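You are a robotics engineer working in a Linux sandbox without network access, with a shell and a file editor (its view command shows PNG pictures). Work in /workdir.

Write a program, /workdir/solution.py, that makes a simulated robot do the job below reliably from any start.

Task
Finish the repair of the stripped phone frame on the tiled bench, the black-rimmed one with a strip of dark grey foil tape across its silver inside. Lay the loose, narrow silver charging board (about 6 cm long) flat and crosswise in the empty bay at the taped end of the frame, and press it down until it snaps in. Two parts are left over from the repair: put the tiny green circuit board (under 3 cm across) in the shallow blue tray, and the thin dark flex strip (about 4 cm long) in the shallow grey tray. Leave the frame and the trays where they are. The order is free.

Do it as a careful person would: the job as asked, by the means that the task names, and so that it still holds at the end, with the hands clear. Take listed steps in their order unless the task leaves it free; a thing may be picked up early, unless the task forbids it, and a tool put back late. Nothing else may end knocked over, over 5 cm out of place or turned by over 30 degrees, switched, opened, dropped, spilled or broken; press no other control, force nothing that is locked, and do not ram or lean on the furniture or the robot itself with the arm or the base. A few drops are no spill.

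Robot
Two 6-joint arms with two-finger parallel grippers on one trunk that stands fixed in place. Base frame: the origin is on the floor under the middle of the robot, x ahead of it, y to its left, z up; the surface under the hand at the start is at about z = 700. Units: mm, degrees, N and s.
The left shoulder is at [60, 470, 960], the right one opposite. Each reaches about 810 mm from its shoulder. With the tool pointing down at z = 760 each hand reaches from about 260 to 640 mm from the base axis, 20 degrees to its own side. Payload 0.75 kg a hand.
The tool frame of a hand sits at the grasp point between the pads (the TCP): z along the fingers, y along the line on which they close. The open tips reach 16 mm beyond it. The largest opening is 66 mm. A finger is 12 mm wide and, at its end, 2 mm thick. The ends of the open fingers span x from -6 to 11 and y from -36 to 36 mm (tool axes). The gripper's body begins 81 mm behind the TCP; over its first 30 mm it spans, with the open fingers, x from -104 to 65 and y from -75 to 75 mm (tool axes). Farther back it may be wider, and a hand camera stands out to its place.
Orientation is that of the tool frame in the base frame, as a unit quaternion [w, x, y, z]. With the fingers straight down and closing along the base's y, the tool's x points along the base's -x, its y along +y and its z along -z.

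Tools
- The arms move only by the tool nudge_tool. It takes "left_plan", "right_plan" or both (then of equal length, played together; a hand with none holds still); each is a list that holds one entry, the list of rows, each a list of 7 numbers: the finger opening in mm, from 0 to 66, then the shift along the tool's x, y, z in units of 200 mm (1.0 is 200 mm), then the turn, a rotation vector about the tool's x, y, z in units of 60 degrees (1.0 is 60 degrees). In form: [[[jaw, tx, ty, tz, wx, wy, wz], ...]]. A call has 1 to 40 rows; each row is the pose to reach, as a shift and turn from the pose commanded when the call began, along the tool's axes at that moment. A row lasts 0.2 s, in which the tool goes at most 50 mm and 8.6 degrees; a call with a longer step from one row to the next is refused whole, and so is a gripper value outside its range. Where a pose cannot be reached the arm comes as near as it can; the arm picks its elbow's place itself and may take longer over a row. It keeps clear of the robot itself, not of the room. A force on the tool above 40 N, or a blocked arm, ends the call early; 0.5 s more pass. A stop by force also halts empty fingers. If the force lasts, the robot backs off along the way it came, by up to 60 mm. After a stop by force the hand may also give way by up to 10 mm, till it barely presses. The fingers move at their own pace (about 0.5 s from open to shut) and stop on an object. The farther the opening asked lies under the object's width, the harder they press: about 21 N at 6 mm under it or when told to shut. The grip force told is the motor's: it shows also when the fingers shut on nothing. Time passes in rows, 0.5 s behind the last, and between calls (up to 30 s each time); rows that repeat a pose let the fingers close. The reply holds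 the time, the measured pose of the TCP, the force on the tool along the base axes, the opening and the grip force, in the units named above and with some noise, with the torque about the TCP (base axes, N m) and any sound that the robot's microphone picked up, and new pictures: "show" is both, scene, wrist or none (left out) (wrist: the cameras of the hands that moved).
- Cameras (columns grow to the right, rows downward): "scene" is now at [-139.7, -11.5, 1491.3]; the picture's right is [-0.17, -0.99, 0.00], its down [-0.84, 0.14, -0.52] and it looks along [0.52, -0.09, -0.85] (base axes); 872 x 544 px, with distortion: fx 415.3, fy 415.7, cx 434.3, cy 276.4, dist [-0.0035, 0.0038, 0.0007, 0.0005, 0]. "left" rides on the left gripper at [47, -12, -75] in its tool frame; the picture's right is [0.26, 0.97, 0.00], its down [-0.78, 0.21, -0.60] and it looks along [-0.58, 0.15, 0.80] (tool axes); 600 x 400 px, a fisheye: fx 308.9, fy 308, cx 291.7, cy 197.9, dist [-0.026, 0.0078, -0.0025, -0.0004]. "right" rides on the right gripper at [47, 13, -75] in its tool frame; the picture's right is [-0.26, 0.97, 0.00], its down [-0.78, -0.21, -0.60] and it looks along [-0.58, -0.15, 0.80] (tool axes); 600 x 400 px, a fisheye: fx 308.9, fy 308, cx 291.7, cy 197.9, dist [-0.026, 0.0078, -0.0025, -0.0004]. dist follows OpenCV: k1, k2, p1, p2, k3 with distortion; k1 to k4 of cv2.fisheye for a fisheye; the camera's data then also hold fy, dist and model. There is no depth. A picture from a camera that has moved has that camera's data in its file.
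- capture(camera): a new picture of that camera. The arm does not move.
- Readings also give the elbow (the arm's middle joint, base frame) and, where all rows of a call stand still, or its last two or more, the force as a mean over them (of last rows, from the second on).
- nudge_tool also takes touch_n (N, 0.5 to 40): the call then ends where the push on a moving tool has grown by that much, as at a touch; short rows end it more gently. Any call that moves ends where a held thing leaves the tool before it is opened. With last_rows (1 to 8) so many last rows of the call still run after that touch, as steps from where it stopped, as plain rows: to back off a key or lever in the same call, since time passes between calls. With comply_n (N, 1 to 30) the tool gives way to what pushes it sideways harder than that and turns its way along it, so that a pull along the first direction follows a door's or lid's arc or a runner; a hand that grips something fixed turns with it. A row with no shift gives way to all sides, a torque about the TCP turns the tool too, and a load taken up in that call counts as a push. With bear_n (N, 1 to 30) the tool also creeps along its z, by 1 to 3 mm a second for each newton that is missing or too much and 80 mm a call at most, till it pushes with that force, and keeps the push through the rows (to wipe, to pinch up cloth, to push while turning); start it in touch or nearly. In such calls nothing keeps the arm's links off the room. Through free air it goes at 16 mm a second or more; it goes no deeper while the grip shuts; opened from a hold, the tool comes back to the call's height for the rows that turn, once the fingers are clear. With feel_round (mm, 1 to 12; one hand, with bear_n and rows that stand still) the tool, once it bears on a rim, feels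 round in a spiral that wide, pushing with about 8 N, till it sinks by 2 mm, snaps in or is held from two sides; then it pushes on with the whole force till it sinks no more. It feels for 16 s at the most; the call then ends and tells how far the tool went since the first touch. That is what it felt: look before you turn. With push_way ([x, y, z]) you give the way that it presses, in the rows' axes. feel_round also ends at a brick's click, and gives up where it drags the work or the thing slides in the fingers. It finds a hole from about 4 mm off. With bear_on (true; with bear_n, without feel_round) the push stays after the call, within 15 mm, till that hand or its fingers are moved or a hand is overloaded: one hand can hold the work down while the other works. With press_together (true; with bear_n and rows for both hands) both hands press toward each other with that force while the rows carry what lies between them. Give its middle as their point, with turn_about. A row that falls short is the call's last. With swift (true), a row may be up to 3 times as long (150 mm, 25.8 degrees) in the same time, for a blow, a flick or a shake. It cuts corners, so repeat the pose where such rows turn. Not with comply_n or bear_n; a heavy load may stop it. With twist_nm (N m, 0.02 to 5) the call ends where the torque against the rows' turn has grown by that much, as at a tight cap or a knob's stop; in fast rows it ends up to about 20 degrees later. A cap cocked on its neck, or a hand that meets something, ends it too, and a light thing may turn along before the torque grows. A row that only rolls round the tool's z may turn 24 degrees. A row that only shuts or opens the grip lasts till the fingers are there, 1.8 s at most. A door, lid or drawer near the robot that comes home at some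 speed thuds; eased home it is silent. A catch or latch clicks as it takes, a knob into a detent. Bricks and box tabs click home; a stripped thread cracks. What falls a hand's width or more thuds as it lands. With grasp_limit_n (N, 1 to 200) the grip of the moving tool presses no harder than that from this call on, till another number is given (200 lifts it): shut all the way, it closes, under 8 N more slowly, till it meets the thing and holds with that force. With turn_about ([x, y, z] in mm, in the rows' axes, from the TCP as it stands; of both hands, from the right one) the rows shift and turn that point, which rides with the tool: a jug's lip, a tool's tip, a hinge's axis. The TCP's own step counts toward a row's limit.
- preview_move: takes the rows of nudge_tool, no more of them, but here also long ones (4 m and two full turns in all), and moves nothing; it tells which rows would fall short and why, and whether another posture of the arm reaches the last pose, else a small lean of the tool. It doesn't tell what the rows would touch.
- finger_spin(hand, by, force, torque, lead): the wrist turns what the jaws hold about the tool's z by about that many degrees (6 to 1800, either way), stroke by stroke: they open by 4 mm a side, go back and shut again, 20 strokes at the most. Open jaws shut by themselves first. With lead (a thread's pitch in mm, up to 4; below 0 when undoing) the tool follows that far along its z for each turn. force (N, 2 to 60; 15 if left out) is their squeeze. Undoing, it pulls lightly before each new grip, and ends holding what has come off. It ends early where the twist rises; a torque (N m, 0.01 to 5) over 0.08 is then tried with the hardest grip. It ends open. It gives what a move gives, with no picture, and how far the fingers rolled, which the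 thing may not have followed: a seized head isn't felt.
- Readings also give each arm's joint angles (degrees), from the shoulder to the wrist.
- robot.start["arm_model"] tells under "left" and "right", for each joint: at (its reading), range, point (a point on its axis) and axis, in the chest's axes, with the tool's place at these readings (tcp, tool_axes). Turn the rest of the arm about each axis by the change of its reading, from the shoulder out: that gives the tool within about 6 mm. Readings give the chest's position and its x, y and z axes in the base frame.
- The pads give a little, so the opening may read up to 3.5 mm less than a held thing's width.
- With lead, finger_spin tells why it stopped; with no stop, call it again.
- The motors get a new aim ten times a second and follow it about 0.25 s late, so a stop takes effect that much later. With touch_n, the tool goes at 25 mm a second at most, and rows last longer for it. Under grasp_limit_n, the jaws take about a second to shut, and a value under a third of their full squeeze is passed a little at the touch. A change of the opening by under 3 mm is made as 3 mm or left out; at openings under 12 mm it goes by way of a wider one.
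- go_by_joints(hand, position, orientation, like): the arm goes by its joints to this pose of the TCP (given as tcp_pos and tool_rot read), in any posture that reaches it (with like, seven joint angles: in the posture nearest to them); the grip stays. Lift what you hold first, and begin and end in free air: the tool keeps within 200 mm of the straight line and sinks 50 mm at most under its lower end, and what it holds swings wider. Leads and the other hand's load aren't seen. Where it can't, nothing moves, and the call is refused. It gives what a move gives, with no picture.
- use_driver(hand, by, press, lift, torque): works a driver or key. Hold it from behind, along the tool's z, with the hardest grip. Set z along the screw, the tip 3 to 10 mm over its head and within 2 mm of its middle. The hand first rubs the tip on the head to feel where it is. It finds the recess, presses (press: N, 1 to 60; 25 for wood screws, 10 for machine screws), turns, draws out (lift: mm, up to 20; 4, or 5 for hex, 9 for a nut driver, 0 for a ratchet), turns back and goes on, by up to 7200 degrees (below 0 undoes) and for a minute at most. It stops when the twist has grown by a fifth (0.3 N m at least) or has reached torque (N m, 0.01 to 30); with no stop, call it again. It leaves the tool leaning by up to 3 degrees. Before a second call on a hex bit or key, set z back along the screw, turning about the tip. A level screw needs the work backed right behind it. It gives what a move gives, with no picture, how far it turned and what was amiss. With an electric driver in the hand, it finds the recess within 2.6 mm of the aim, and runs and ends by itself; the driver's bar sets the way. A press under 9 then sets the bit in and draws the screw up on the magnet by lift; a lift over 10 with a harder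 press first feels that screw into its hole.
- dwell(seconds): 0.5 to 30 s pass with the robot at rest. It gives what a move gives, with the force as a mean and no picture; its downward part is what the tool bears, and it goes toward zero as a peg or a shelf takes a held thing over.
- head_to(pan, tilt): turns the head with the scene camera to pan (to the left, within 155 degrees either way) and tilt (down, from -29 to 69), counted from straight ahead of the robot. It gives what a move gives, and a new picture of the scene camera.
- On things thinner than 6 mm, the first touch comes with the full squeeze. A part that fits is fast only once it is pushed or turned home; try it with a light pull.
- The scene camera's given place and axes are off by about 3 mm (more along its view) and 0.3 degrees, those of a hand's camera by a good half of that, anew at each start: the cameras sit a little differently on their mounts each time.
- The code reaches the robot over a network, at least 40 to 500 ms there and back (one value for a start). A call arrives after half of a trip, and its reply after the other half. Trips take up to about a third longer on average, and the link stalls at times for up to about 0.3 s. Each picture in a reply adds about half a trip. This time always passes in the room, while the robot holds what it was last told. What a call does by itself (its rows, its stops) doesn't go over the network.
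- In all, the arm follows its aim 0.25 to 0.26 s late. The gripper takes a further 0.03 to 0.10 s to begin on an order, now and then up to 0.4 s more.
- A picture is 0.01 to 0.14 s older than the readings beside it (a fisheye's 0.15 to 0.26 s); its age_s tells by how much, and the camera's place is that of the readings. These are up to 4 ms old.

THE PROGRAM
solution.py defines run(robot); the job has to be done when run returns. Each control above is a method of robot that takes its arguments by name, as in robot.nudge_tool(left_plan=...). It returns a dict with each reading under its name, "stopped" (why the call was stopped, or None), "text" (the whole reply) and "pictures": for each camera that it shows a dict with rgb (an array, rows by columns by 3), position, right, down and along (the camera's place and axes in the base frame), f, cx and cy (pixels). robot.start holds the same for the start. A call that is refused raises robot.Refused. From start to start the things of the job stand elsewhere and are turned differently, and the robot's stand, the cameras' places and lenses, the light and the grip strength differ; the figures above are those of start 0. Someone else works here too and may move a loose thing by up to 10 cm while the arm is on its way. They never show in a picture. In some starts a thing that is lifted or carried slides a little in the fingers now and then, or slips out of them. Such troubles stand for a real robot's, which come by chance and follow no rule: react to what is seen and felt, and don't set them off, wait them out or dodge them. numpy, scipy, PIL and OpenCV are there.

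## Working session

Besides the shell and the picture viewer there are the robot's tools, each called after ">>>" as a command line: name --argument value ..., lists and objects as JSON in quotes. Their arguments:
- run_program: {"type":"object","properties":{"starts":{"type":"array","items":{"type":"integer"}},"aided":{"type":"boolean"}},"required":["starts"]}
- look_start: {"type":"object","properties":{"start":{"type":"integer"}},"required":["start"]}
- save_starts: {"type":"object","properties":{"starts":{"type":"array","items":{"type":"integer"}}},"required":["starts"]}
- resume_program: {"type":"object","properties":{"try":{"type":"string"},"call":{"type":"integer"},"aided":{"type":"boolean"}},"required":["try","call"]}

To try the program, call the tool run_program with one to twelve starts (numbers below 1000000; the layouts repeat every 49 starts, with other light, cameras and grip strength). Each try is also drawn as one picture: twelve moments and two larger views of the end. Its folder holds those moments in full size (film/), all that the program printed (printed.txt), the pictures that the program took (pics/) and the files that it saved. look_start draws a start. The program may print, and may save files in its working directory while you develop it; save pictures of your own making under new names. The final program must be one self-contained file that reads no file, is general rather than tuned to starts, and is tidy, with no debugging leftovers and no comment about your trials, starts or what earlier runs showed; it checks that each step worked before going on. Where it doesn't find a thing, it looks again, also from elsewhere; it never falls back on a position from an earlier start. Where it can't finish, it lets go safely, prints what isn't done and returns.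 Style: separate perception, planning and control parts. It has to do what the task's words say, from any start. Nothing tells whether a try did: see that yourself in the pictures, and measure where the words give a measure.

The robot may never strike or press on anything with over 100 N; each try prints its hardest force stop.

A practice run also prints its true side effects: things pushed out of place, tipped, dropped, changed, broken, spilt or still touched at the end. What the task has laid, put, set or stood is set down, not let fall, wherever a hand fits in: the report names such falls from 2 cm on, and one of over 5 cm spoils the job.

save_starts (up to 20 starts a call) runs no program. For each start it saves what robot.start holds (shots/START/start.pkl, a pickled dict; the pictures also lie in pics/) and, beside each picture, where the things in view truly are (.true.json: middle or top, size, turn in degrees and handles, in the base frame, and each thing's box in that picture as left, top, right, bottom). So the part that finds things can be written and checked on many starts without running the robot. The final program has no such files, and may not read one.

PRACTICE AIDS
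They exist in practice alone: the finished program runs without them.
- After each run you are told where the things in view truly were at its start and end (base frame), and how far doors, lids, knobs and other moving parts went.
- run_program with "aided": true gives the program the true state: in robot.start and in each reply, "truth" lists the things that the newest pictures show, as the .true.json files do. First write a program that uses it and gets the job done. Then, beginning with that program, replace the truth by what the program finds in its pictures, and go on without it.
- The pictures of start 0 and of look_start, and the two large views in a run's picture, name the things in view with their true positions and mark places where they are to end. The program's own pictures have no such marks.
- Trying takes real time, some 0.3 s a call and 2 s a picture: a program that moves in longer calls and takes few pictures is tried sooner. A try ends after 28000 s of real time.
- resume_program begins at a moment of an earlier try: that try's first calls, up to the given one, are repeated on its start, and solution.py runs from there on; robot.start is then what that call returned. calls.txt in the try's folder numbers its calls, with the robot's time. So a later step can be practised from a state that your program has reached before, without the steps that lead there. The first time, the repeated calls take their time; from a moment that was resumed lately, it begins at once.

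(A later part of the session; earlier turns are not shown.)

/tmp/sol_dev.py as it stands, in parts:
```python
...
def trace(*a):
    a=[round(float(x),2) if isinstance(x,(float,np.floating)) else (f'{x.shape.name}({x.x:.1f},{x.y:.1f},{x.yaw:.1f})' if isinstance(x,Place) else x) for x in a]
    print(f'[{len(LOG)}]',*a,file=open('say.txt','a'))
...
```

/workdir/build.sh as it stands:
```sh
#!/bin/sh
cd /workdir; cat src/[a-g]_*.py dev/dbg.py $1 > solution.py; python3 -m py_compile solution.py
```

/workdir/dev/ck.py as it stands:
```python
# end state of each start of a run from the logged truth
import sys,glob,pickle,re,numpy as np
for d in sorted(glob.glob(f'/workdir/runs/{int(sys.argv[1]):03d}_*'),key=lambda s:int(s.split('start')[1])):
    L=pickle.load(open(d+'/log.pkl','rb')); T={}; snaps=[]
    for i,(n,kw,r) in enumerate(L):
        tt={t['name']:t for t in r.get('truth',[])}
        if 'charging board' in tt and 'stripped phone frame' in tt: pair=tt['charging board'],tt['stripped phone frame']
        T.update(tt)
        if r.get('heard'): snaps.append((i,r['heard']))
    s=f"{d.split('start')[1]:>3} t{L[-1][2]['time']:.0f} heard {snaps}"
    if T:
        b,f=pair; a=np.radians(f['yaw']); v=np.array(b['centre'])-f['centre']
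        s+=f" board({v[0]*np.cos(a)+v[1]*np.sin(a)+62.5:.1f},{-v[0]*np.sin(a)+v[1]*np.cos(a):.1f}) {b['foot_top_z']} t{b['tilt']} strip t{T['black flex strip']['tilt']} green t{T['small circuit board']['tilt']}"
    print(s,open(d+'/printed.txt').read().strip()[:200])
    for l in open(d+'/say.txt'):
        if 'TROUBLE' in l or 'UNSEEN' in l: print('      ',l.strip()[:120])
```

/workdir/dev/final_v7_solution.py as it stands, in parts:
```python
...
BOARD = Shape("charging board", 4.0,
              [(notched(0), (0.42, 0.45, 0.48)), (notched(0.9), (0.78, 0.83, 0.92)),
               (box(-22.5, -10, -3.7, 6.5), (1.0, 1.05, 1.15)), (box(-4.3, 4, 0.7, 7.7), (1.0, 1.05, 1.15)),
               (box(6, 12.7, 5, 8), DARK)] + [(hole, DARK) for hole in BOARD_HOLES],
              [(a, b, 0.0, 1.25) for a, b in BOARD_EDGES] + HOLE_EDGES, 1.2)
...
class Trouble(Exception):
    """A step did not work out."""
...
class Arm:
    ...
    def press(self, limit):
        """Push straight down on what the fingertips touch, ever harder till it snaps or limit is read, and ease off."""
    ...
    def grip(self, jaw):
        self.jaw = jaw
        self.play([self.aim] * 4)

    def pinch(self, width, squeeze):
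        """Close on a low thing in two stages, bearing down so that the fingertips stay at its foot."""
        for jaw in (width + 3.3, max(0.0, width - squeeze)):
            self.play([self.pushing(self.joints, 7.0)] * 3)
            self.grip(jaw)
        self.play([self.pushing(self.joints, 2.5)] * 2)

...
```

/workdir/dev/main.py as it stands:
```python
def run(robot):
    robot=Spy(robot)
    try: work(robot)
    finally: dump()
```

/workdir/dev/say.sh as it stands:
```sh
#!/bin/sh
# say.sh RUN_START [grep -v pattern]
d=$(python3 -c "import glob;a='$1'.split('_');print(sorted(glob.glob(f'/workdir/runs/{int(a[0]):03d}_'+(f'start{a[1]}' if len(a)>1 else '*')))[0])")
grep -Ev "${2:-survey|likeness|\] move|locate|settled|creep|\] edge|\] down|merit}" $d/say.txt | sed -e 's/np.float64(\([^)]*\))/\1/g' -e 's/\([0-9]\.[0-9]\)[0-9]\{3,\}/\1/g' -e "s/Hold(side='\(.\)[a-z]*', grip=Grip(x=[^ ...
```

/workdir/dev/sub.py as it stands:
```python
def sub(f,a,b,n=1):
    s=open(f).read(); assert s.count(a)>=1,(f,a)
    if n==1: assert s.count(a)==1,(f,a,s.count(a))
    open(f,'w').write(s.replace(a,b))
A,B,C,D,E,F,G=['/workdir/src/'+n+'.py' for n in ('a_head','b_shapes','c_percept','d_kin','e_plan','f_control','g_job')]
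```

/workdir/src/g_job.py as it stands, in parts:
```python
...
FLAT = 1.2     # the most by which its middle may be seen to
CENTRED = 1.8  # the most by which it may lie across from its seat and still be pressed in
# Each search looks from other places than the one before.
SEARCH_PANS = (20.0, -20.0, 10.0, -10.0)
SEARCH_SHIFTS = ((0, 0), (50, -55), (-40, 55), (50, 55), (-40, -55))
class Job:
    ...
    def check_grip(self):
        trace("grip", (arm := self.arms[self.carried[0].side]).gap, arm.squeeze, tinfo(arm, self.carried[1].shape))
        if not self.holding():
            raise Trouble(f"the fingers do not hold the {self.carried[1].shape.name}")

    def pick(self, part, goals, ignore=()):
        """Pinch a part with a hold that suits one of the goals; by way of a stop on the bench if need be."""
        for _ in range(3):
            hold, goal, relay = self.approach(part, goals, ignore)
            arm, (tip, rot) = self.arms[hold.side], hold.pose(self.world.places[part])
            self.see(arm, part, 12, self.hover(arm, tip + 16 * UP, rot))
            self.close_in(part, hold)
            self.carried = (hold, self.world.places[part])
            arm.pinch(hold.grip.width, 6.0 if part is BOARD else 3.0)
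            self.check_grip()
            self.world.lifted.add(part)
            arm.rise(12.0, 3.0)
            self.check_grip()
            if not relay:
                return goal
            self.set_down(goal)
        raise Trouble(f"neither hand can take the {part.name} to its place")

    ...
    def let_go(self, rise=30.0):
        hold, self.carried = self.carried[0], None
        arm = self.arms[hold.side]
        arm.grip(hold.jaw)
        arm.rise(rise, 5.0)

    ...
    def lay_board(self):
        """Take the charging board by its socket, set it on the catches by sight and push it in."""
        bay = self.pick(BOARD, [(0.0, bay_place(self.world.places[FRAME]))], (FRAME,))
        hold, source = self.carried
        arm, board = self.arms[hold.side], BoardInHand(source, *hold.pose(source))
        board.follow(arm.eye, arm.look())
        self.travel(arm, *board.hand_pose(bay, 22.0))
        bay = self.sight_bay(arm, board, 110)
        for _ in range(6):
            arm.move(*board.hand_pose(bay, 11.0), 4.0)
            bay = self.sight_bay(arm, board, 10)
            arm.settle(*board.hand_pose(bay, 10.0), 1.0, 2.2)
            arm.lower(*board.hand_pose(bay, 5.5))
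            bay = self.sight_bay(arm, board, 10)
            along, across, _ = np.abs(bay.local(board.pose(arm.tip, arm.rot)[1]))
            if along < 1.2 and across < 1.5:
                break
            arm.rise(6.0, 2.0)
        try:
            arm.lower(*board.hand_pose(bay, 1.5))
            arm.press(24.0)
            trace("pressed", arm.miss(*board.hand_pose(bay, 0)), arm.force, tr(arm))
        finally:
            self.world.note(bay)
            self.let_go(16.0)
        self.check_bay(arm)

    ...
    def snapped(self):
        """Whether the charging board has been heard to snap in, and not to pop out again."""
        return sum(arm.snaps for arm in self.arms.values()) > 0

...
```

```bash
cd /workdir/dev; python3 - <<'E'
from sub import *
sub(G,'''CENTRED = 1.8  # the most by which it may lie across from its seat and still be pressed in
''','''CENTRED = 1.8  # the most by which it may lie across from its seat and still be pressed in
LEVEL = 6.0    # the most degrees by which it may hang rolled in the fingers and still be pressed in by them
''')
sub(G,'''        """Take the charging board by its socket, set it on the catches by sight and push it in."""''',
'''        """Take the charging board by its socket, set it on the catches by sight and, if it hangs level, push it in."""''')
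sub(G,'''            arm.press(24.0)
            trace("pressed",''','''            if abs(board.roll) < LEVEL:   # pushed down on one edge, it would shove the frame aside
                arm.press(24.0)
            trace("pressed",''')
sub(G,'''            arm.pinch(hold.grip.width, 6.0 if part is BOARD else 3.0)
            self.check_grip()
''','''            arm.pinch(hold.grip.width, 6.0 if part is BOARD else 3.0)
            if part is BOARD and self.snapped():   # the frame would come up with it
                self.let_go()
                raise Trouble(f"the {part.name} snapped in under the fingers")
            self.check_grip()
''')
E
cd ..; ./build.sh dev/main_res47.py
```

```text
(no output)
```

>>> resume_program --try "057_start47" --call 54 --aided true

```text
start 47: the program ran to its end; ended at 396 s after 87 calls; force stops 0; side effects: none; picture: runs/065_start47/film.png
truly, at the start (base frame, mm): stripped phone frame middle [410.0, -50.0, 703.0], turned -90.0 degrees; small circuit board middle [298.0, 243.0, 701.0], turned 49.0 degrees; board tray top [491.0, 163.0, 702.0], turned 91.0 degrees; black flex strip middle [311.0, -130.0, 701.0], turned -41.0 degrees; scrap tray top [456.0, -249.0, 702.0], turned 86.0 degrees; grey scrap tray middle [456.0, -249.0, 712.0], turned 86.0 degrees; foil tape strip middle [394.0, -12.0, 702.0], turned -90.0 degrees; foil tape tail middle [414.0, -12.0, 702.0], turned to -0.2 degrees (shut 0.0, open 100.0); foil tape tail middle [430.0, -12.0, 702.0], turned to 0.2 degrees (shut 0.0, open 100.0); blue board tray middle [491.0, 163.0, 712.0], turned 91.0 degrees; charging board middle [370.0, 80.0, 702.0], turned -90.0 degrees; empty red can middle [566.0, 404.0, 768.0], turned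 -132.0 degrees; white backlight panel middle [667.0, 276.0, 713.0], turned -128.0 degrees; small ivory phone shell middle [679.0, 251.0, 709.0], turned -95.0 degrees; gold phone back cover middle [809.0, -268.0, 961.0], turned -147.0 degrees; half-peeled display middle [692.0, 304.0, 712.0], turned -122.0 degrees
truly, at the end (base frame, mm): stripped phone frame middle [404.0, -43.0, 703.0], turned -92.0 degrees; small circuit board middle [298.0, 243.0, 701.0], turned 49.0 degrees; board tray top [491.0, 163.0, 702.0], turned 91.0 degrees; black flex strip middle [311.0, -130.0, 701.0], turned -41.0 degrees; scrap tray top [456.0, -249.0, 702.0], turned 86.0 degrees; grey scrap tray middle [456.0, -249.0, 712.0], turned 86.0 degrees; empty red can middle [566.0, 404.0, 768.0], turned -132.0 degrees; blue board tray middle [491.0, 163.0, 712.0], turned 91.0 degrees; near board catch middle [375.0, 20.0, 703.0], slid to -0.0 (shut 0.0, open 1.0); charging board middle [406.0, 19.0, 704.0], turned -91.0 degrees; far board catch middle [438.0, 18.0, 703.0], slid to -0.0 (shut 0.0, open 1.0); foil tape strip middle [390.0, -5.0, 702.0], turned -92.0 degrees; foil tape tail middle [410.0, -5.0, 702.0], turned to -0.2 degrees (shut 0.0, open 100.0); gold phone back cover middle [809.0, -268.0, 961.0], turned -147.0 degrees; foil tape tail middle [426.0, -6.0, 702.0], turned to 0.2 degrees (shut 0.0, open 100.0); white backlight panel middle [667.0, 276.0, 713.0], turned -128.0 degrees
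truly, parts that move: foil tape tail turns from 0 (shut) to 100 (open) degrees: -0.2 at the start, -0.2 to -0.2 on the way, -0.2 at the end; foil tape tail turns from 0 (shut) to 100 (open) degrees: 0.2 at the start, 0.2 to 0.2 on the way, 0.2 at the end; far board catch slides from 0 (shut) to 1 (open) mm: 0.8 at the start, -0 to 0.8 on the way, -0 at the end; near board catch slides from 0 (shut) to 1 (open) mm: 0.8 at the start, -0 to 0.9 on the way, -0 at the end; foil tape tail turns from 0 (shut) to 100 (open) degrees: -0.2 at the start, -0.2 to -0.2 on the way, -0.2 at the end; foil tape tail turns from 0 (shut) to 100 (open) degrees: 0.2 at the start, 0.2 to 0.2 on the way, 0.2 at the end; foil tape tail turns from 0 (shut) to 100 (open) degrees: -0.2 at the start, -0.2 to -0.2 on the way, -0.2 at the end; foil tape tail turns from 0 (shut) to 100 (open) degrees: 0.2 at the start, 0.2 to 0.2 on the way, 0.2 at the end
None
```

>>> resume_program --try "057_start47" --call 91 --aided true

```text
start 47: the program ran to its end; ended at 892 s after 149 calls; force stops 0; side effects: none; picture: runs/066_start47/film.png
truly, at the start (base frame, mm): stripped phone frame middle [410.0, -50.0, 703.0], turned -90.0 degrees; small circuit board middle [298.0, 243.0, 701.0], turned 49.0 degrees; board tray top [491.0, 163.0, 702.0], turned 91.0 degrees; black flex strip middle [311.0, -130.0, 701.0], turned -41.0 degrees; scrap tray top [456.0, -249.0, 702.0], turned 86.0 degrees; grey scrap tray middle [456.0, -249.0, 712.0], turned 86.0 degrees; foil tape strip middle [394.0, -12.0, 702.0], turned -90.0 degrees; foil tape tail middle [414.0, -12.0, 702.0], turned to -0.2 degrees (shut 0.0, open 100.0); foil tape tail middle [430.0, -12.0, 702.0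], turned to 0.2 degrees (shut 0.0, open 100.0); blue board tray middle [491.0, 163.0, 712.0], turned 91.0 degrees; charging board middle [370.0, 80.0, 702.0], turned -90.0 degrees; empty red can middle [566.0, 404.0, 768.0], turned -132.0 degrees; white backlight panel middle [667.0, 276.0, 713.0], turned -128.0 degrees; small ivory phone shell middle [679.0, 251.0, 709.0], turned -95.0 degrees; gold phone back cover middle [809.0, -268.0, 961.0], turned -147.0 degrees; half-peeled display middle [692.0, 304.0, 712.0], turned -122.0 degrees
truly, at the end (base frame, mm): stripped phone frame middle [411.0, -39.0, 703.0], turned -101.0 degrees; small circuit board middle [298.0, 243.0, 701.0], turned 49.0 degrees; board tray top [491.0, 163.0, 702.0], turned 91.0 degrees; black flex strip middle [311.0, -130.0, 701.0], turned -41.0 degrees; scrap tray top [456.0, -249.0, 702.0], turned 86.0 degrees; grey scrap tray middle [456.0, -249.0, 712.0], turned 86.0 degrees; empty red can middle [566.0, 404.0, 768.0], turned -132.0 degrees; blue board tray middle [491.0, 163.0, 712.0], turned 91.0 degrees; near board catch middle [391.0, 29.0, 703.0], slid to -0.0 (shut 0.0, open 1.0); charging board middle [422.0, 23.0, 704.0], turned -100.0 degrees; far board catch middle [454.0, 17.0, 703.0], slid to -0.0 (shut 0.0, open 1.0); gold phone back cover middle [809.0, -268.0, 961.0], turned -147.0 degrees; foil tape strip middle [402.0, 2.0, 702.0], turned -101.0 degrees; foil tape tail middle [422.0, -2.0, 702.0], turned to -0.2 degrees (shut 0.0, open 100.0); foil tape tail middle [437.0, -5.0, 702.0], turned to 0.2 degrees (shut 0.0, open 100.0); white backlight panel middle [667.0, 276.0, 713.0], turned -128.0 degrees
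truly, parts that move: foil tape tail turns from 0 (shut) to 100 (open) degrees: -0.2 at the start, -0.2 to -0.2 on the way, -0.2 at the end; foil tape tail turns from 0 (shut) to 100 (open) degrees: 0.2 at the start, 0.2 to 0.2 on the way, 0.2 at the end; far board catch slides from 0 (shut) to 1 (open) mm: 0.8 at the start, -0 to 0.8 on the way, -0 at the end; near board catch slides from 0 (shut) to 1 (open) mm: 0.8 at the start, -0 to 0.9 on the way, -0 at the end; foil tape tail turns from 0 (shut) to 100 (open) degrees: -0.2 at the start, -0.2 to -0.2 on the way, -0.2 at the end; foil tape tail turns from 0 (shut) to 100 (open) degrees: 0.2 at the start, 0.2 to 0.2 on the way, 0.2 at the end; foil tape tail turns from 0 (shut) to 100 (open) degrees: -0.2 at the start, -0.2 to -0.2 on the way, -0.2 at the end; foil tape tail turns from 0 (shut) to 100 (open) degrees: 0.2 at the start, 0.2 to 0.2 on the way, 0.2 at the end
None
```

```bash
cd /workdir; for r in 65 66; do python3 dev/ck.py 0$r; dev/say.sh $r 'survey|likeness|\] move|locate|settled|creep|\] edge|merit|lower|tray|track|saw|\] roll' | head -90; done
```

```text
 47 t396 heard [(78, 'snap')] board(0.5,-0.2) [702.0, 706.0] t0 strip t0 green t0 None
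[8] found phone frame(406.4,-44.5,270.7) ['err(-0.6,1.5,1)', 'err(-0.6,1.5,1)']
[14] found charging board(405.8,9.3,4.3) ['err(-1.2,-4.7,4)', 'err(-1.2,-4.7,4)']
[17] inspect [-9.03 -8.39 1.16] 5.3
[17] PLAN 4.24 False l g90.0 w8.2, flip=0.0, lean=-15) charging board(415.0,17.5,359.0)
[31] down [ 2.12 -1.33 0.15] [-0.19 -0.19 -0.07] [-0.68 1.3 0.96]
[32] pinch 704.01
[34] pinch 702.56
[36] grip 7.7 19.1 T(407.0,15.0,705.0,y0,t13)
[37] grip 7.7 18.2 T(407.0,15.0,717.0,y0,t13)
[41] grip 7.7 18.5 T(412.0,20.0,730.0,y-6,t14)
[41] over bay [ 4.92 2.23 24.83] -3.67 T -2.7 4.7 z[726.0, 734.0] yaw-4.0 tilt14 []
[43] grip 7.7 18.5 T(406.0,18.0,719.0,y-2,t14)
[43] over bay [-0.57 -0.05 14.63] -0.25 T -0.5 -1.2 z[715.0, 723.0] yaw0.0 tilt14 []
[55] grip 7.7 18.8 T(406.0,19.0,710.0,y-2,t14)
[55] over bay [-0.89 0.86 5.33] 0.17 T -1.5 -1.2 z[705.0, 714.0] yaw0.0 tilt14 [('far ', -0.0)]
[60] pressed [ 0.13 0.03 -1.91 0.21 -0.13 -0.33] [-8.77 9.63 6.02] T 0.5 -0.2 z[703.0, 712.0] yaw0.0 tilt14 [('far ', 0.1)]
[64] inspect [0.99 0.17 2.38] 0.67
[64] inspect [0.99 0.17 2.38] 0.67
[76] on end l g90.0 w0.0, flip=0.0, lean=-10) -49.0 0.0 0.3 0.07 [-0.66 0.43 3.42] T -0.6 0.8 z[701.0, 709.0] yaw1.0 tilt3 [('near', -0.0)]
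[77] press 10.0 [ 1.63 -1.75 9.21] 702.98 T -0.6 0.8 z[701.0, 708.0] yaw1.0 tilt3 [('near', -0.0)]
[78] press 17.0 [ 10.83 -13.13 18.28] 702.38 T -0.6 0.8 z[701.0, 708.0] yaw1.0 tilt2 [('near', -0.0)]
[79] SOUND ['heard: snap']
[79] press 23.18 [ 6.99 -9.32 24.61] 701.67 T 0.5 -0.2 z[701.0, 707.0] yaw1.0 tilt2 [('near', -0.0)]
[80] pressed end -0.23 [-1.03 0.48] [-5.9 7.3 2.6] T 0.5 -0.2 z[701.0, 706.0] yaw1.0 tilt1 [('near', -0.0)]
[84] inspect [ 0.22 -0.01 0.49] 0.74
[84] inspect [ 0.22 -0.01 0.49] 0.74
 47 t892 heard [(142, 'snap')] board(-0.5,-1.0) [702.0, 706.0] t0 strip t0 green t0 None
       [42] TROUBLE Lost('the phone frame is not where it was')
       [112] TROUBLE Trouble('the right arm was stopped: stopped in row 3 (right hand): the held thing left the tool; the comma
[6] found phone frame(405.9,-43.9,271.5) ['err(-1.1,2.1,2)', 'err(-1.1,2.1,2)']
[12] found charging board(405.6,9.2,4.6) ['err(-1.4,-4.8,5)', 'err(-1.4,-4.8,5)']
[15] inspect [-9.26 -8.42 0.3 ] 5.6
[15] PLAN 4.25 False l g90.0 w8.2, flip=0.0, lean=-15) charging board(415.0,17.5,359.0)
[32] down [-0.1 0.27 0.18] [-0.12 -0.08 -0.07] [ 4.13 -5.13 1.11]
[33] pinch 703.82
[35] pinch 703.61
[37] grip 7.7 18.2 T(404.0,14.0,705.0,y0,t9)
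[38] grip 7.7 18.1 T(403.0,16.0,715.0,y0,t9)
[42] grip 7.7 17.9 T(411.0,19.0,729.0,y-6,t10)
[42] TROUBLE Lost('the phone frame is not where it was')
[44] grip 7.7 18.6 T(408.0,11.0,724.0,y0,t9)
[45] set down [ 2.44 -1.73 0.04] [ 8.08 -7.45 4.99] T(409.0,9.0,707.0,y0,t9)
[53] found phone frame(404.6,-35.0,263.1) ['err(-0.4,3.0,2)', 'err(-0.4,3.0,2)']
[61] found charging board(408.4,5.1,5.0) ['err(0.4,-3.9,4)', 'err(0.4,-3.9,4)']
[61] inspect [ -3.48 -16.16 1.6 ] 9.63
[61] PLAN 7.73 False r g90.0 w8.2, flip=0.0, lean=20) charging board(413.2,21.0,355.4)
[74] down [0.53 0.82 0.88] [ 0.24 -0.14 0.15] [1.01 1.6 2.27]
[75] pinch 707.9
[77] pinch 707.7
[79] grip 7.6 18.0 T(408.0,9.0,707.0,y1,t1)
[80] grip 7.6 18.1 T(408.0,9.0,717.0,y1,t1)
[84] grip 7.6 18.2 T(415.0,20.0,728.0,y-6,t1)
[84] over bay [ 0.19 -3.82 23.52] 1.34 T 4.0 -0.1 z[725.0, 730.0] yaw2.0 tilt1 [('near', -0.0), ('far ', -0.0)]
[86] grip 7.6 18.0 T(416.0,25.0,719.0,y-7,t2)
[86] over bay [ 0.65 1.43 14.58] 0.38 T -1.1 0.1 z[716.0, 721.0] yaw1.0 tilt2 [('far ', -0.0), ('near', -0.0)]
[95] grip 7.6 18.3 T(415.0,22.0,710.0,y-8,t1)
[95] over bay [-0.84 -1.53 6.17] -0.03 T 2.0 -0.4 z[708.0, 713.0] yaw0.0 tilt1 [('near', -0.0)]
[98] grip 7.6 18.5 T(415.0,23.0,715.0,y-8,t1)
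[98] over bay [-0.39 -0.84 10.61] -0.37 T 1.0 -0.6 z[712.0, 717.0] yaw0.0 tilt1 [('near', -0.0)]
[106] grip 7.6 18.8 T(415.0,24.0,710.0,y-8,t1)
[106] over bay [-0.05 -0.09 5.48] 0.78 T -0.0 -0.7 z[707.0, 712.0] yaw0.0 tilt1 [('near', -0.0)]
[109] STOPPED stopped in row 3 (right hand): the held thing left the tool; the commanded pose is now the measured one
[112] TROUBLE Trouble('the right arm was stopped: stopped in row 3 (right hand): the held thing left the tool; the commanded pose is now the measured one')
[122] found charging board(419.1,21.4,-6.5) ['err(-1.9,-2.6,2)', 'err(-1.9,-2.6,2)']
[122] inspect [-0.69 1.57 1.62] -0.01
[122] inspect [-0.69 1.57 1.62] -0.01
[141] on end l g0.0 w0.0, flip=0.0, lean=10) -49.0 0.0 0.68 1.66 [ 1.84 -2.32 4.47] T -0.6 1.1 z[701.0, 708.0] yaw1.0 tilt3 [('near', -0.0)]
[142] press 10.0 [ 2.41 -4.94 10.45] 704.17 T -0.6 1.1 z[701.0, 708.0] yaw1.0 tilt2 [('near', -0.0)]
[143] SOUND ['heard: snap']
[143] press 17.0 [ 1.52 -2.83 18.8 ] 703.27 T -0.6 1.1 z[701.0, 706.0] yaw0.0 tilt1 [('near', -0.0)]
[144] pressed end 1.54 [-3.35 0.84] [-6.7 9. 2.7] T -0.5 0.1 z[702.0, 706.0] yaw0.0 tilt0 [('near', -0.0)]
[146] inspect [ 0.76 0.11 -0.5 ] 0.52
[146] inspect [ 0.76 0.11 -0.5 ] 0.52
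[146] inspect [ 0.76 0.11 -0.5 ] 0.52
```

```bash
cd /workdir; ./build.sh dev/main.py; rm -rf src_v8; cp -r src src_v8
```

```text
(no output)
```

>>> run_program --starts '[194,175,163,196,216,217,174,183,179,181,178,199]' --aided true

```text
start 194: the program ran to its end; ended at 485 s after 191 calls; force stops 0; side effects: none; picture: runs/067_start194/film.png
truly, at the start (base frame, mm): stripped phone frame middle [410.0, -50.0, 703.0], turned -90.0 degrees; small circuit board middle [298.0, 243.0, 701.0], turned 49.0 degrees; board tray top [491.0, 163.0, 702.0], turned 91.0 degrees; black flex strip middle [311.0, -130.0, 701.0], turned -41.0 degrees; scrap tray top [456.0, -249.0, 702.0], turned 86.0 degrees; blue board tray middle [491.0, 163.0, 712.0], turned 91.0 degrees; charging board middle [370.0, 80.0, 702.0], turned -90.0 degrees; foil tape strip middle [394.0, -12.0, 702.0], turned -90.0 degrees; foil tape tail middle [414.0, -12.0, 702.0], turned to -0.2 degrees (shut 0.0, open 100.0); foil tape tail middle [430.0, -12.0, 702.0], turned to 0.2 degrees (shut 0.0, open 100.0); empty red can middle [566.0, 404.0, 768.0], turned -132.0 degrees; grey scrap tray middle [456.0, -249.0, 712.0], turned 86.0 degrees; white backlight panel middle [667.0, 276.0, 713.0], turned -128.0 degrees; small ivory phone shell middle [679.0, 251.0, 709.0], turned -95.0 degrees; half-peeled display middle [692.0, 304.0, 712.0], turned -122.0 degrees; white tablet back cover middle [681.0, 322.0, 707.0], turned -89.0 degrees
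truly, at the end (base frame, mm): stripped phone frame middle [407.0, -47.0, 703.0], turned -90.0 degrees; small circuit board middle [490.0, 162.0, 703.0], turned -140.0 degrees; board tray top [491.0, 165.0, 702.0], turned 91.0 degrees; black flex strip middle [458.0, -250.0, 703.0], turned 23.0 degrees; scrap tray top [458.0, -249.0, 702.0], turned 86.0 degrees; grey scrap tray middle [458.0, -249.0, 712.0], turned 86.0 degrees; empty red can middle [566.0, 404.0, 768.0], turned -132.0 degrees; blue board tray middle [491.0, 165.0, 712.0], turned 91.0 degrees; charging board middle [407.0, 16.0, 704.0], turned -90.0 degrees; foil tape strip middle [391.0, -9.0, 702.0], turned -90.0 degrees; foil tape tail middle [411.0, -9.0, 702.0], turned to -0.2 degrees (shut 0.0, open 100.0); gold phone back cover middle [809.0, -268.0, 961.0], turned -147.0 degrees; foil tape tail middle [427.0, -9.0, 702.0], turned to 0.2 degrees (shut 0.0, open 100.0); white backlight panel middle [667.0, 276.0, 713.0], turned -128.0 degrees
truly, parts that move: foil tape tail turns from 0 (shut) to 100 (open) degrees: -0.2 at the start, -0.2 to -0.2 on the way, -0.2 at the end; foil tape tail turns from 0 (shut) to 100 (open) degrees: 0.2 at the start, 0.2 to 0.2 on the way, 0.2 at the end; near board catch slides from 0 (shut) to 1 (open) mm: -0 at the start, -0 to -0 on the way, -0 at the end; far board catch slides from 0 (shut) to 1 (open) mm: -0 at the start, -0 to 0.9 on the way, -0 at the end; foil tape tail turns from 0 (shut) to 100 (open) degrees: -0.2 at the start, -0.2 to -0.2 on the way, -0.2 at the end; foil tape tail turns from 0 (shut) to 100 (open) degrees: 0.2 at the start, 0.2 to 0.2 on the way, 0.2 at the end; foil tape tail turns from 0 (shut) to 100 (open) degrees: -0.2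 at the start, -0.2 to -0.2 on the way, -0.2 at the end; foil tape tail turns from 0 (shut) to 100 (open) degrees: -0.2 at the start, -0.2 to -0.2 on the way, -0.2 at the end

start 175: the program ran to its end; ended at 654 s after 224 calls; force stops 0; side effects: none; picture: runs/067_start175/film.png
truly, at the start (base frame, mm): stripped phone frame middle [447.0, -27.0, 703.0], turned -15.0 degrees; small circuit board middle [295.0, 151.0, 701.0], turned -134.0 degrees; board tray top [477.0, 180.0, 702.0], turned 86.0 degrees; black flex strip middle [446.0, -137.0, 701.0], turned 161.0 degrees; scrap tray top [479.0, -278.0, 702.0], turned 1.0 degrees; grey scrap tray middle [479.0, -278.0, 712.0], turned 1.0 degrees; foil tape strip middle [406.0, -33.0, 702.0], turned -15.0 degrees; foil tape tail middle [411.0, -14.0, 702.0], turned to -0.2 degrees (shut 0.0, open 100.0); foil tape tail middle [415.0, 2.0, 702.0], turned to 0.2 degrees (shut 0.0, open 100.0); charging board middle [370.0, 80.0, 702.0], turned -90.0 degrees; blue board tray middle [477.0, 180.0, 712.0], turned 86.0 degrees; gold phone back cover middle [809.0, -268.0, 961.0], turned -147.0 degrees; dark phone frame middle [821.0, -292.0, 955.0], turned -152.0 degrees; narrow charger lead tip middle [593.0, -493.0, 703.0], turned 179.0 degrees; wide charger lead tip middle [659.0, -468.0, 703.0], turned 135.0 degrees; curved tweezers middle [834.0, -86.0, 951.0], turned -55.0 degrees
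truly, at the end (base frame, mm): stripped phone frame middle [445.0, -27.0, 703.0], turned -16.0 degrees; small circuit board middle [480.0, 178.0, 702.0], turned -174.0 degrees; board tray top [478.0, 178.0, 702.0], turned 86.0 degrees; black flex strip middle [478.0, -280.0, 703.0], turned -155.0 degrees; scrap tray top [480.0, -280.0, 702.0], turned 2.0 degrees; grey scrap tray middle [480.0, -280.0, 712.0], turned 2.0 degrees; empty red can middle [566.0, 404.0, 768.0], turned -132.0 degrees; blue board tray middle [478.0, 178.0, 712.0], turned 86.0 degrees; foil tape strip middle [404.0, -32.0, 702.0], turned -16.0 degrees; far board catch middle [393.0, 20.0, 703.0], slid to -0.0 (shut 0.0, open 1.0); charging board middle [384.0, -10.0, 704.0], turned -15.0 degrees; foil tape tail middle [409.0, -13.0, 702.0], turned to -0.2 degrees (shut 0.0, open 100.0); gold phone back cover middle [809.0, -268.0, 961.0], turned -147.0 degrees; foil tape tail middle [413.0, 2.0, 702.0], turned to 0.2 degrees (shut 0.0, open 100.0); white backlight panel middle [667.0, 276.0, 713.0], turned -128.0 degrees
truly, parts that move: foil tape tail turns from 0 (shut) to 100 (open) degrees: -0.2 at the start, -0.2 to -0.2 on the way, -0.2 at the end; foil tape tail turns from 0 (shut) to 100 (open) degrees: 0.2 at the start, 0.2 to 0.2 on the way, 0.2 at the end; far board catch slides from 0 (shut) to 1 (open) mm: -0 at the start, -0 to 0.7 on the way, -0 at the end; near board catch slides from 0 (shut) to 1 (open) mm: -0 at the start, -0 to -0 on the way, -0 at the end; foil tape tail turns from 0 (shut) to 100 (open) degrees: -0.2 at the start, -0.2 to -0.2 on the way, -0.2 at the end; foil tape tail turns from 0 (shut) to 100 (open) degrees: 0.2 at the start, 0.2 to 0.2 on the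 way, 0.2 at the end; foil tape tail turns from 0 (shut) to 100 (open) degrees: -0.2 at the start, -0.2 to -0.2 on the way, -0.2 at the end; foil tape tail turns from 0 (shut) to 100 (open) degrees: 0.2 at the start, 0.2 to 0.2 on the way, 0.2 at the end

start 163: the program ran to its end; ended at 684 s after 241 calls; force stops 0; side effects: none; picture: runs/067_start163/film.png
truly, at the start (base frame, mm): stripped phone frame middle [486.0, -24.0, 703.0], turned 6.0 degrees; small circuit board middle [346.0, 166.0, 701.0], turned 157.0 degrees; board tray top [536.0, 229.0, 702.0], turned -97.0 degrees; black flex strip middle [329.0, -174.0, 701.0], turned 145.0 degrees; scrap tray top [519.0, -283.0, 702.0], turned -62.0 degrees; charging board middle [420.0, 130.0, 702.0], turned -90.0 degrees; blue board tray middle [536.0, 229.0, 712.0], turned -97.0 degrees; foil tape tail middle [446.0, -8.0, 702.0], turned to 0.2 degrees (shut 0.0, open 100.0); foil tape tail middle [448.0, -24.0, 702.0], turned to -0.2 degrees (shut 0.0, open 100.0); grey scrap tray middle [519.0, -283.0, 712.0], turned -62.0 degrees; foil tape strip middle [450.0, -44.0, 702.0], turned 6.0 degrees; empty red can middle [616.0, 454.0, 768.0], turned -132.0 degrees; white backlight panel middle [717.0, 326.0, 713.0], turned -128.0 degrees; small ivory phone shell middle [729.0, 301.0, 709.0], turned -95.0 degrees; half-peeled display middle [742.0, 354.0, 712.0], turned -122.0 degrees; black phone back cover middle [759.0, 267.0, 702.0], turned -52.0 degrees
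truly, at the end (base frame, mm): stripped phone frame middle [485.0, -25.0, 703.0], turned 6.0 degrees; small circuit board middle [537.0, 231.0, 702.0], turned -114.0 degrees; board tray top [535.0, 229.0, 702.0], turned -97.0 degrees; black flex strip middle [523.0, -281.0, 703.0], turned -160.0 degrees; scrap tray top [519.0, -285.0, 702.0], turned -62.0 degrees; grey scrap tray middle [519.0, -285.0, 712.0], turned -62.0 degrees; blue board tray middle [535.0, 229.0, 712.0], turned -97.0 degrees; foil tape strip middle [449.0, -45.0, 702.0], turned 6.0 degrees; charging board middle [423.0, -32.0, 704.0], turned 7.0 degrees; empty red can middle [616.0, 454.0, 768.0], turned -132.0 degrees; foil tape tail middle [447.0, -25.0, 702.0], turned to -0.2 degrees (shut 0.0, open 100.0); foil tape tail middle [445.0, -9.0, 702.0], turned to 0.2 degrees (shut 0.0, open 100.0)
truly, parts that move: foil tape tail turns from 0 (shut) to 100 (open) degrees: 0.2 at the start, 0.2 to 0.2 on the way, 0.2 at the end; foil tape tail turns from 0 (shut) to 100 (open) degrees: -0.2 at the start, -0.2 to -0.2 on the way, -0.2 at the end; far board catch slides from 0 (shut) to 1 (open) mm: -0 at the start, -0 to 1 on the way, -0 at the end; near board catch slides from 0 (shut) to 1 (open) mm: -0 at the start, -0 to 0.8 on the way, -0 at the end; foil tape tail turns from 0 (shut) to 100 (open) degrees: -0.2 at the start, -0.2 to -0.2 on the way, -0.2 at the end; foil tape tail turns from 0 (shut) to 100 (open) degrees: 0.2 at the start, 0.2 to 0.2 on the way, 0.2 at the end; foil tape tail turns from 0 (shut) to 100 (open) degrees: -0.2 at the start, -0.2 to -0.2 on the way, -0.2 at the end; foil tape tail turns from 0 (shut) to 100 (open) degrees: 0.2 at the start, 0.2 to 0.2 on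 the way, 0.2 at the end

start 196: the program ran to its end; ended at 694 s after 261 calls; force stops 0; side effects: none; picture: runs/067_start196/film.png
truly, at the start (base frame, mm): stripped phone frame middle [500.0, 3.0, 703.0], turned -2.0 degrees; small circuit board middle [363.0, 246.0, 701.0], turned -124.0 degrees; board tray top [494.0, 214.0, 702.0], turned -76.0 degrees; black flex strip middle [433.0, -221.0, 701.0], turned 90.0 degrees; scrap tray top [589.0, -258.0, 702.0], turned 62.0 degrees; grey scrap tray middle [589.0, -258.0, 712.0], turned 62.0 degrees; blue board tray middle [494.0, 214.0, 712.0], turned -76.0 degrees; charging board middle [470.0, 80.0, 702.0], turned -90.0 degrees; foil tape strip middle [461.0, -11.0, 702.0], turned -2.0 degrees; foil tape tail middle [463.0, 24.0, 702.0], turned to 0.2 degrees (shut 0.0, open 100.0); foil tape tail middle [462.0, 8.0, 702.0], turned to -0.2 degrees (shut 0.0, open 100.0); empty red can middle [666.0, 404.0, 768.0], turned -132.0 degrees; narrow charger lead tip middle [693.0, -493.0, 703.0], turned 179.0 degrees; wide charger lead tip middle [759.0, -468.0, 703.0], turned 135.0 degrees; gold phone back cover middle [909.0, -268.0, 961.0], turned -147.0 degrees
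truly, at the end (base frame, mm): stripped phone frame middle [501.0, 0.0, 703.0], turned -2.0 degrees; small circuit board middle [498.0, 214.0, 702.0], turned -173.0 degrees; board tray top [494.0, 212.0, 702.0], turned -75.0 degrees; black flex strip middle [571.0, -294.0, 703.0], turned -66.0 degrees; scrap tray top [589.0, -258.0, 702.0], turned 62.0 degrees; blue board tray middle [494.0, 212.0, 712.0], turned -75.0 degrees; grey scrap tray middle [589.0, -258.0, 712.0], turned 62.0 degrees; far board catch middle [439.0, 34.0, 703.0], slid to -0.0 (shut 0.0, open 1.0); empty red can middle [666.0, 404.0, 768.0], turned -132.0 degrees; foil tape tail middle [463.0, 22.0, 702.0], turned to 0.2 degrees (shut 0.0, open 100.0); foil tape strip middle [462.0, -14.0, 702.0], turned -2.0 degrees; charging board middle [438.0, 2.0, 704.0], turned -1.0 degrees; foil tape tail middle [463.0, 6.0, 702.0], turned to -0.2 degrees (shut 0.0, open 100.0)
truly, parts that move: foil tape tail turns from 0 (shut) to 100 (open) degrees: 0.2 at the start, 0.2 to 0.2 on the way, 0.2 at the end; foil tape tail turns from 0 (shut) to 100 (open) degrees: -0.2 at the start, -0.2 to -0.2 on the way, -0.2 at the end; far board catch slides from 0 (shut) to 1 (open) mm: -0 at the start, -0 to 0.1 on the way, -0 at the end; near board catch slides from 0 (shut) to 1 (open) mm: -0 at the start, -0 to -0 on the way, -0 at the end; foil tape tail turns from 0 (shut) to 100 (open) degrees: -0.2 at the start, -0.2 to -0.2 on the way, -0.2 at the end; foil tape tail turns from 0 (shut) to 100 (open) degrees: -0.2 at the start, -0.2 to -0.2 on the way, -0.2 at the end; foil tape tail turns from 0 (shut) to 100 (open) degrees: 0.2 at the start, 0.2 to 0.2 on the way, 0.2 at the end; foil tape tail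 turns from 0 (shut) to 100 (open) degrees: -0.2 at the start, -0.2 to -0.2 on the way, -0.2 at the end

start 216: the program ran to its end; ended at 697 s after 269 calls; force stops 0; side effects: none; picture: runs/067_start216/film.png
truly, at the start (base frame, mm): stripped phone frame middle [482.0, -67.0, 703.0], turned -29.0 degrees; small circuit board middle [366.0, 178.0, 701.0], turned 122.0 degrees; board tray top [487.0, 183.0, 702.0], turned -93.0 degrees; black flex strip middle [333.0, -238.0, 701.0], turned 67.0 degrees; scrap tray top [471.0, -360.0, 702.0], turned 109.0 degrees; charging board middle [370.0, 80.0, 702.0], turned -90.0 degrees; foil tape strip middle [441.0, -63.0, 702.0], turned -29.0 degrees; foil tape tail middle [458.0, -31.0, 702.0], turned to 0.2 degrees (shut 0.0, open 100.0); blue board tray middle [487.0, 183.0, 712.0], turned -93.0 degrees; foil tape tail middle [451.0, -45.0, 702.0], turned to -0.2 degrees (shut 0.0, open 100.0); grey scrap tray middle [471.0, -360.0, 712.0], turned 109.0 degrees
truly, at the end (base frame, mm): stripped phone frame middle [480.0, -66.0, 703.0], turned -27.0 degrees; small circuit board middle [490.0, 184.0, 703.0], turned -172.0 degrees; board tray top [489.0, 185.0, 702.0], turned -93.0 degrees; black flex strip middle [471.0, -361.0, 703.0], turned 19.0 degrees; scrap tray top [471.0, -362.0, 702.0], turned 109.0 degrees; empty red can middle [566.0, 404.0, 768.0], turned -132.0 degrees; blue board tray middle [489.0, 185.0, 712.0], turned -93.0 degrees; grey scrap tray middle [471.0, -362.0, 712.0], turned 109.0 degrees; foil tape strip middle [439.0, -63.0, 702.0], turned -27.0 degrees; charging board middle [425.0, -38.0, 704.0], turned -29.0 degrees; foil tape tail middle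 [448.0, -45.0, 702.0], turned to -0.2 degrees (shut 0.0, open 100.0); foil tape tail middle [456.0, -31.0, 702.0], turned to 0.2 degrees (shut 0.0, open 100.0); gold phone back cover middle [809.0, -268.0, 961.0], turned -147.0 degrees; far board catch middle [439.0, -9.0, 703.0], slid to -0.0 (shut 0.0, open 1.0); white backlight panel middle [667.0, 276.0, 713.0], turned -128.0 degrees; dark phone frame middle [821.0, -292.0, 955.0], turned -152.0 degrees
truly, parts that move: foil tape tail turns from 0 (shut) to 100 (open) degrees: 0.2 at the start, 0.2 to 0.2 on the way, 0.2 at the end; foil tape tail turns from 0 (shut) to 100 (open) degrees: -0.2 at the start, -0.2 to -0.2 on the way, -0.2 at the end; far board catch slides from 0 (shut) to 1 (open) mm: -0 at the start, -0 to 0.1 on the way, -0 at the end; near board catch slides from 0 (shut) to 1 (open) mm: -0 at the start, -0 to -0 on the way, -0 at the end; foil tape tail turns from 0 (shut) to 100 (open) degrees: -0.2 at the start, -0.2 to -0.2 on the way, -0.2 at the end; foil tape tail turns from 0 (shut) to 100 (open) degrees: 0.2 at the start, 0.2 to 0.2 on the way, 0.2 at the end; foil tape tail turns from 0 (shut) to 100 (open) degrees: 0.2 at the start, 0.2 to 0.2 on the way, 0.2 at the end; foil tape tail turns from 0 (shut) to 100 (open) degrees: -0.2 at the start, -0.2 to -0.2 on the way, -0.2 at the end

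start 217: the program ran to its end; ended at 486 s after 179 calls; force stops 0; side effects: none; picture: runs/067_start217/film.png
truly, at the start (base frame, mm): stripped phone frame middle [399.0, 45.0, 703.0], turned -92.0 degrees; small circuit board middle [349.0, 260.0, 701.0], turned 96.0 degrees; board tray top [474.0, 255.0, 702.0], turned 69.0 degrees; black flex strip middle [307.0, -201.0, 701.0], turned -156.0 degrees; scrap tray top [440.0, -239.0, 702.0], turned -171.0 degrees; charging board middle [370.0, 130.0, 702.0], turned -90.0 degrees; blue board tray middle [474.0, 255.0, 712.0], turned 69.0 degrees; foil tape strip middle [384.0, 83.0, 702.0], turned -92.0 degrees; foil tape tail middle [404.0, 83.0, 702.0], turned to -0.2 degrees (shut 0.0, open 100.0); foil tape tail middle [420.0, 82.0, 702.0], turned to 0.2 degrees (shut 0.0, open 100.0); grey scrap tray middle [440.0, -239.0, 712.0], turned -171.0 degrees; empty red can middle [566.0, 454.0, 768.0], turned -132.0 degrees; white backlight panel middle [667.0, 326.0, 713.0], turned -128.0 degrees; small ivory phone shell middle [679.0, 301.0, 709.0], turned -95.0 degrees; black phone back cover middle [709.0, 267.0, 702.0], turned -52.0 degrees; half-peeled display middle [692.0, 354.0, 712.0], turned -122.0 degrees
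truly, at the end (base frame, mm): stripped phone frame middle [396.0, 46.0, 703.0], turned -92.0 degrees; small circuit board middle [478.0, 257.0, 703.0], turned -174.0 degrees; board tray top [476.0, 255.0, 702.0], turned 69.0 degrees; black flex strip middle [441.0, -241.0, 702.0], turned -160.0 degrees; scrap tray top [441.0, -240.0, 702.0], turned -171.0 degrees; grey scrap tray middle [441.0, -240.0, 712.0], turned -171.0 degrees; blue board tray middle [476.0, 255.0, 712.0], turned 69.0 degrees; near board catch middle [367.0, 109.0, 703.0], slid to -0.0 (shut 0.0, open 1.0); charging board middle [399.0, 108.0, 704.0], turned -93.0 degrees; far board catch middle [431.0, 107.0, 703.0], slid to -0.0 (shut 0.0, open 1.0); foil tape strip middle [382.0, 84.0, 702.0], turned -92.0 degrees; foil tape tail middle [402.0, 83.0, 702.0], turned to -0.2 degrees (shut 0.0, open 100.0); empty red can middle [566.0, 454.0, 768.0], turned -132.0 degrees; foil tape tail middle [418.0, 83.0, 702.0], turned to 0.2 degrees (shut 0.0, open 100.0); gold phone back cover middle [809.0, -218.0, 961.0], turned -147.0 degrees; narrow charger lead tip middle [593.0, -443.0, 703.0], turned 179.0 degrees
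truly, parts that move: foil tape tail turns from 0 (shut) to 100 (open) degrees: -0.2 at the start, -0.2 to -0.2 on the way, -0.2 at the end; foil tape tail turns from 0 (shut) to 100 (open) degrees: 0.2 at the start, 0.2 to 0.2 on the way, 0.2 at the end; near board catch slides from 0 (shut) to 1 (open) mm: -0 at the start, -0 to -0 on the way, -0 at the end; far board catch slides from 0 (shut) to 1 (open) mm: -0 at the start, -0 to 0.9 on the way, -0 at the end; foil tape tail turns from 0 (shut) to 100 (open) degrees: -0.2 at the start, -0.2 to -0.2 on the way, -0.2 at the end; foil tape tail turns from 0 (shut) to 100 (open) degrees: 0.2 at the start, 0.2 to 0.2 on the way, 0.2 at the end; foil tape tail turns from 0 (shut) to 100 (open) degrees: -0.2 at the start, -0.2 to -0.2 on the way, -0.2 at the end; foil tape tail turns from 0 (shut) to 100 (open) degrees: 0.2 at the start, 0.2 to 0.2 on the way, 0.2 at the end

start 174: the program ran to its end; ended at 713 s after 263 calls; force stops 0; side effects: none; picture: runs/067_start174/film.png
truly, at the start (base frame, mm): stripped phone frame middle [436.0, -87.0, 703.0], turned -90.0 degrees; small circuit board middle [306.0, 100.0, 701.0], turned -24.0 degrees; board tray top [514.0, 172.0, 702.0], turned -97.0 degrees; black flex strip middle [326.0, -290.0, 701.0], turned 105.0 degrees; scrap tray top [529.0, -354.0, 702.0], turned -127.0 degrees; charging board middle [420.0, 30.0, 702.0], turned -90.0 degrees; blue board tray middle [514.0, 172.0, 712.0], turned -97.0 degrees; foil tape strip middle [420.0, -49.0, 702.0], turned -90.0 degrees; foil tape tail middle [440.0, -49.0, 702.0], turned to -0.2 degrees (shut 0.0, open 100.0); foil tape tail middle [456.0, -49.0, 702.0], turned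 to 0.2 degrees (shut 0.0, open 100.0); grey scrap tray middle [529.0, -354.0, 712.0], turned -127.0 degrees; empty red can middle [616.0, 354.0, 768.0], turned -132.0 degrees; white backlight panel middle [717.0, 226.0, 713.0], turned -128.0 degrees; small ivory phone shell middle [729.0, 201.0, 709.0], turned -95.0 degrees; black phone back cover middle [759.0, 167.0, 702.0], turned -52.0 degrees; half-peeled display middle [742.0, 254.0, 712.0], turned -122.0 degrees
truly, at the end (base frame, mm): stripped phone frame middle [436.0, -88.0, 703.0], turned -89.0 degrees; small circuit board middle [511.0, 170.0, 703.0], turned -85.0 degrees; board tray top [514.0, 170.0, 702.0], turned -97.0 degrees; black flex strip middle [531.0, -354.0, 703.0], turned 23.0 degrees; scrap tray top [531.0, -352.0, 702.0], turned -127.0 degrees; empty red can middle [616.0, 354.0, 768.0], turned -132.0 degrees; blue board tray middle [514.0, 170.0, 712.0], turned -97.0 degrees; grey scrap tray middle [531.0, -352.0, 712.0], turned -127.0 degrees; foil tape strip middle [420.0, -50.0, 702.0], turned -89.0 degrees; foil tape tail middle [440.0, -50.0, 702.0], turned to -0.2 degrees (shut 0.0, open 100.0); foil tape tail middle [456.0, -50.0, 702.0], turned to 0.2 degrees (shut 0.0, open 100.0); charging board middle [435.0, -26.0, 704.0], turned -91.0 degrees
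truly, parts that move: foil tape tail turns from 0 (shut) to 100 (open) degrees: -0.2 at the start, -0.2 to -0.2 on the way, -0.2 at the end; foil tape tail turns from 0 (shut) to 100 (open) degrees: 0.2 at the start, 0.2 to 0.2 on the way, 0.2 at the end; near board catch slides from 0 (shut) to 1 (open) mm: -0 at the start, -0 to -0 on the way, -0 at the end; far board catch slides from 0 (shut) to 1 (open) mm: -0 at the start, -0 to 0.1 on the way, -0 at the end; foil tape tail turns from 0 (shut) to 100 (open) degrees: -0.2 at the start, -0.2 to -0.2 on the way, -0.2 at the end; foil tape tail turns from 0 (shut) to 100 (open) degrees: 0.2 at the start, 0.2 to 0.2 on the way, 0.2 at the end; foil tape tail turns from 0 (shut) to 100 (open) degrees: -0.2 at the start, -0.2 to -0.2 on the way, -0.2 at the end; foil tape tail turns from 0 (shut) to 100 (open) degrees: 0.2 at the start, 0.2 to 0.2 on the way, 0.2 at the end

start 183: the program ran to its end; ended at 574 s after 214 calls; force stops 0; side effects: none; picture: runs/067_start183/film.png
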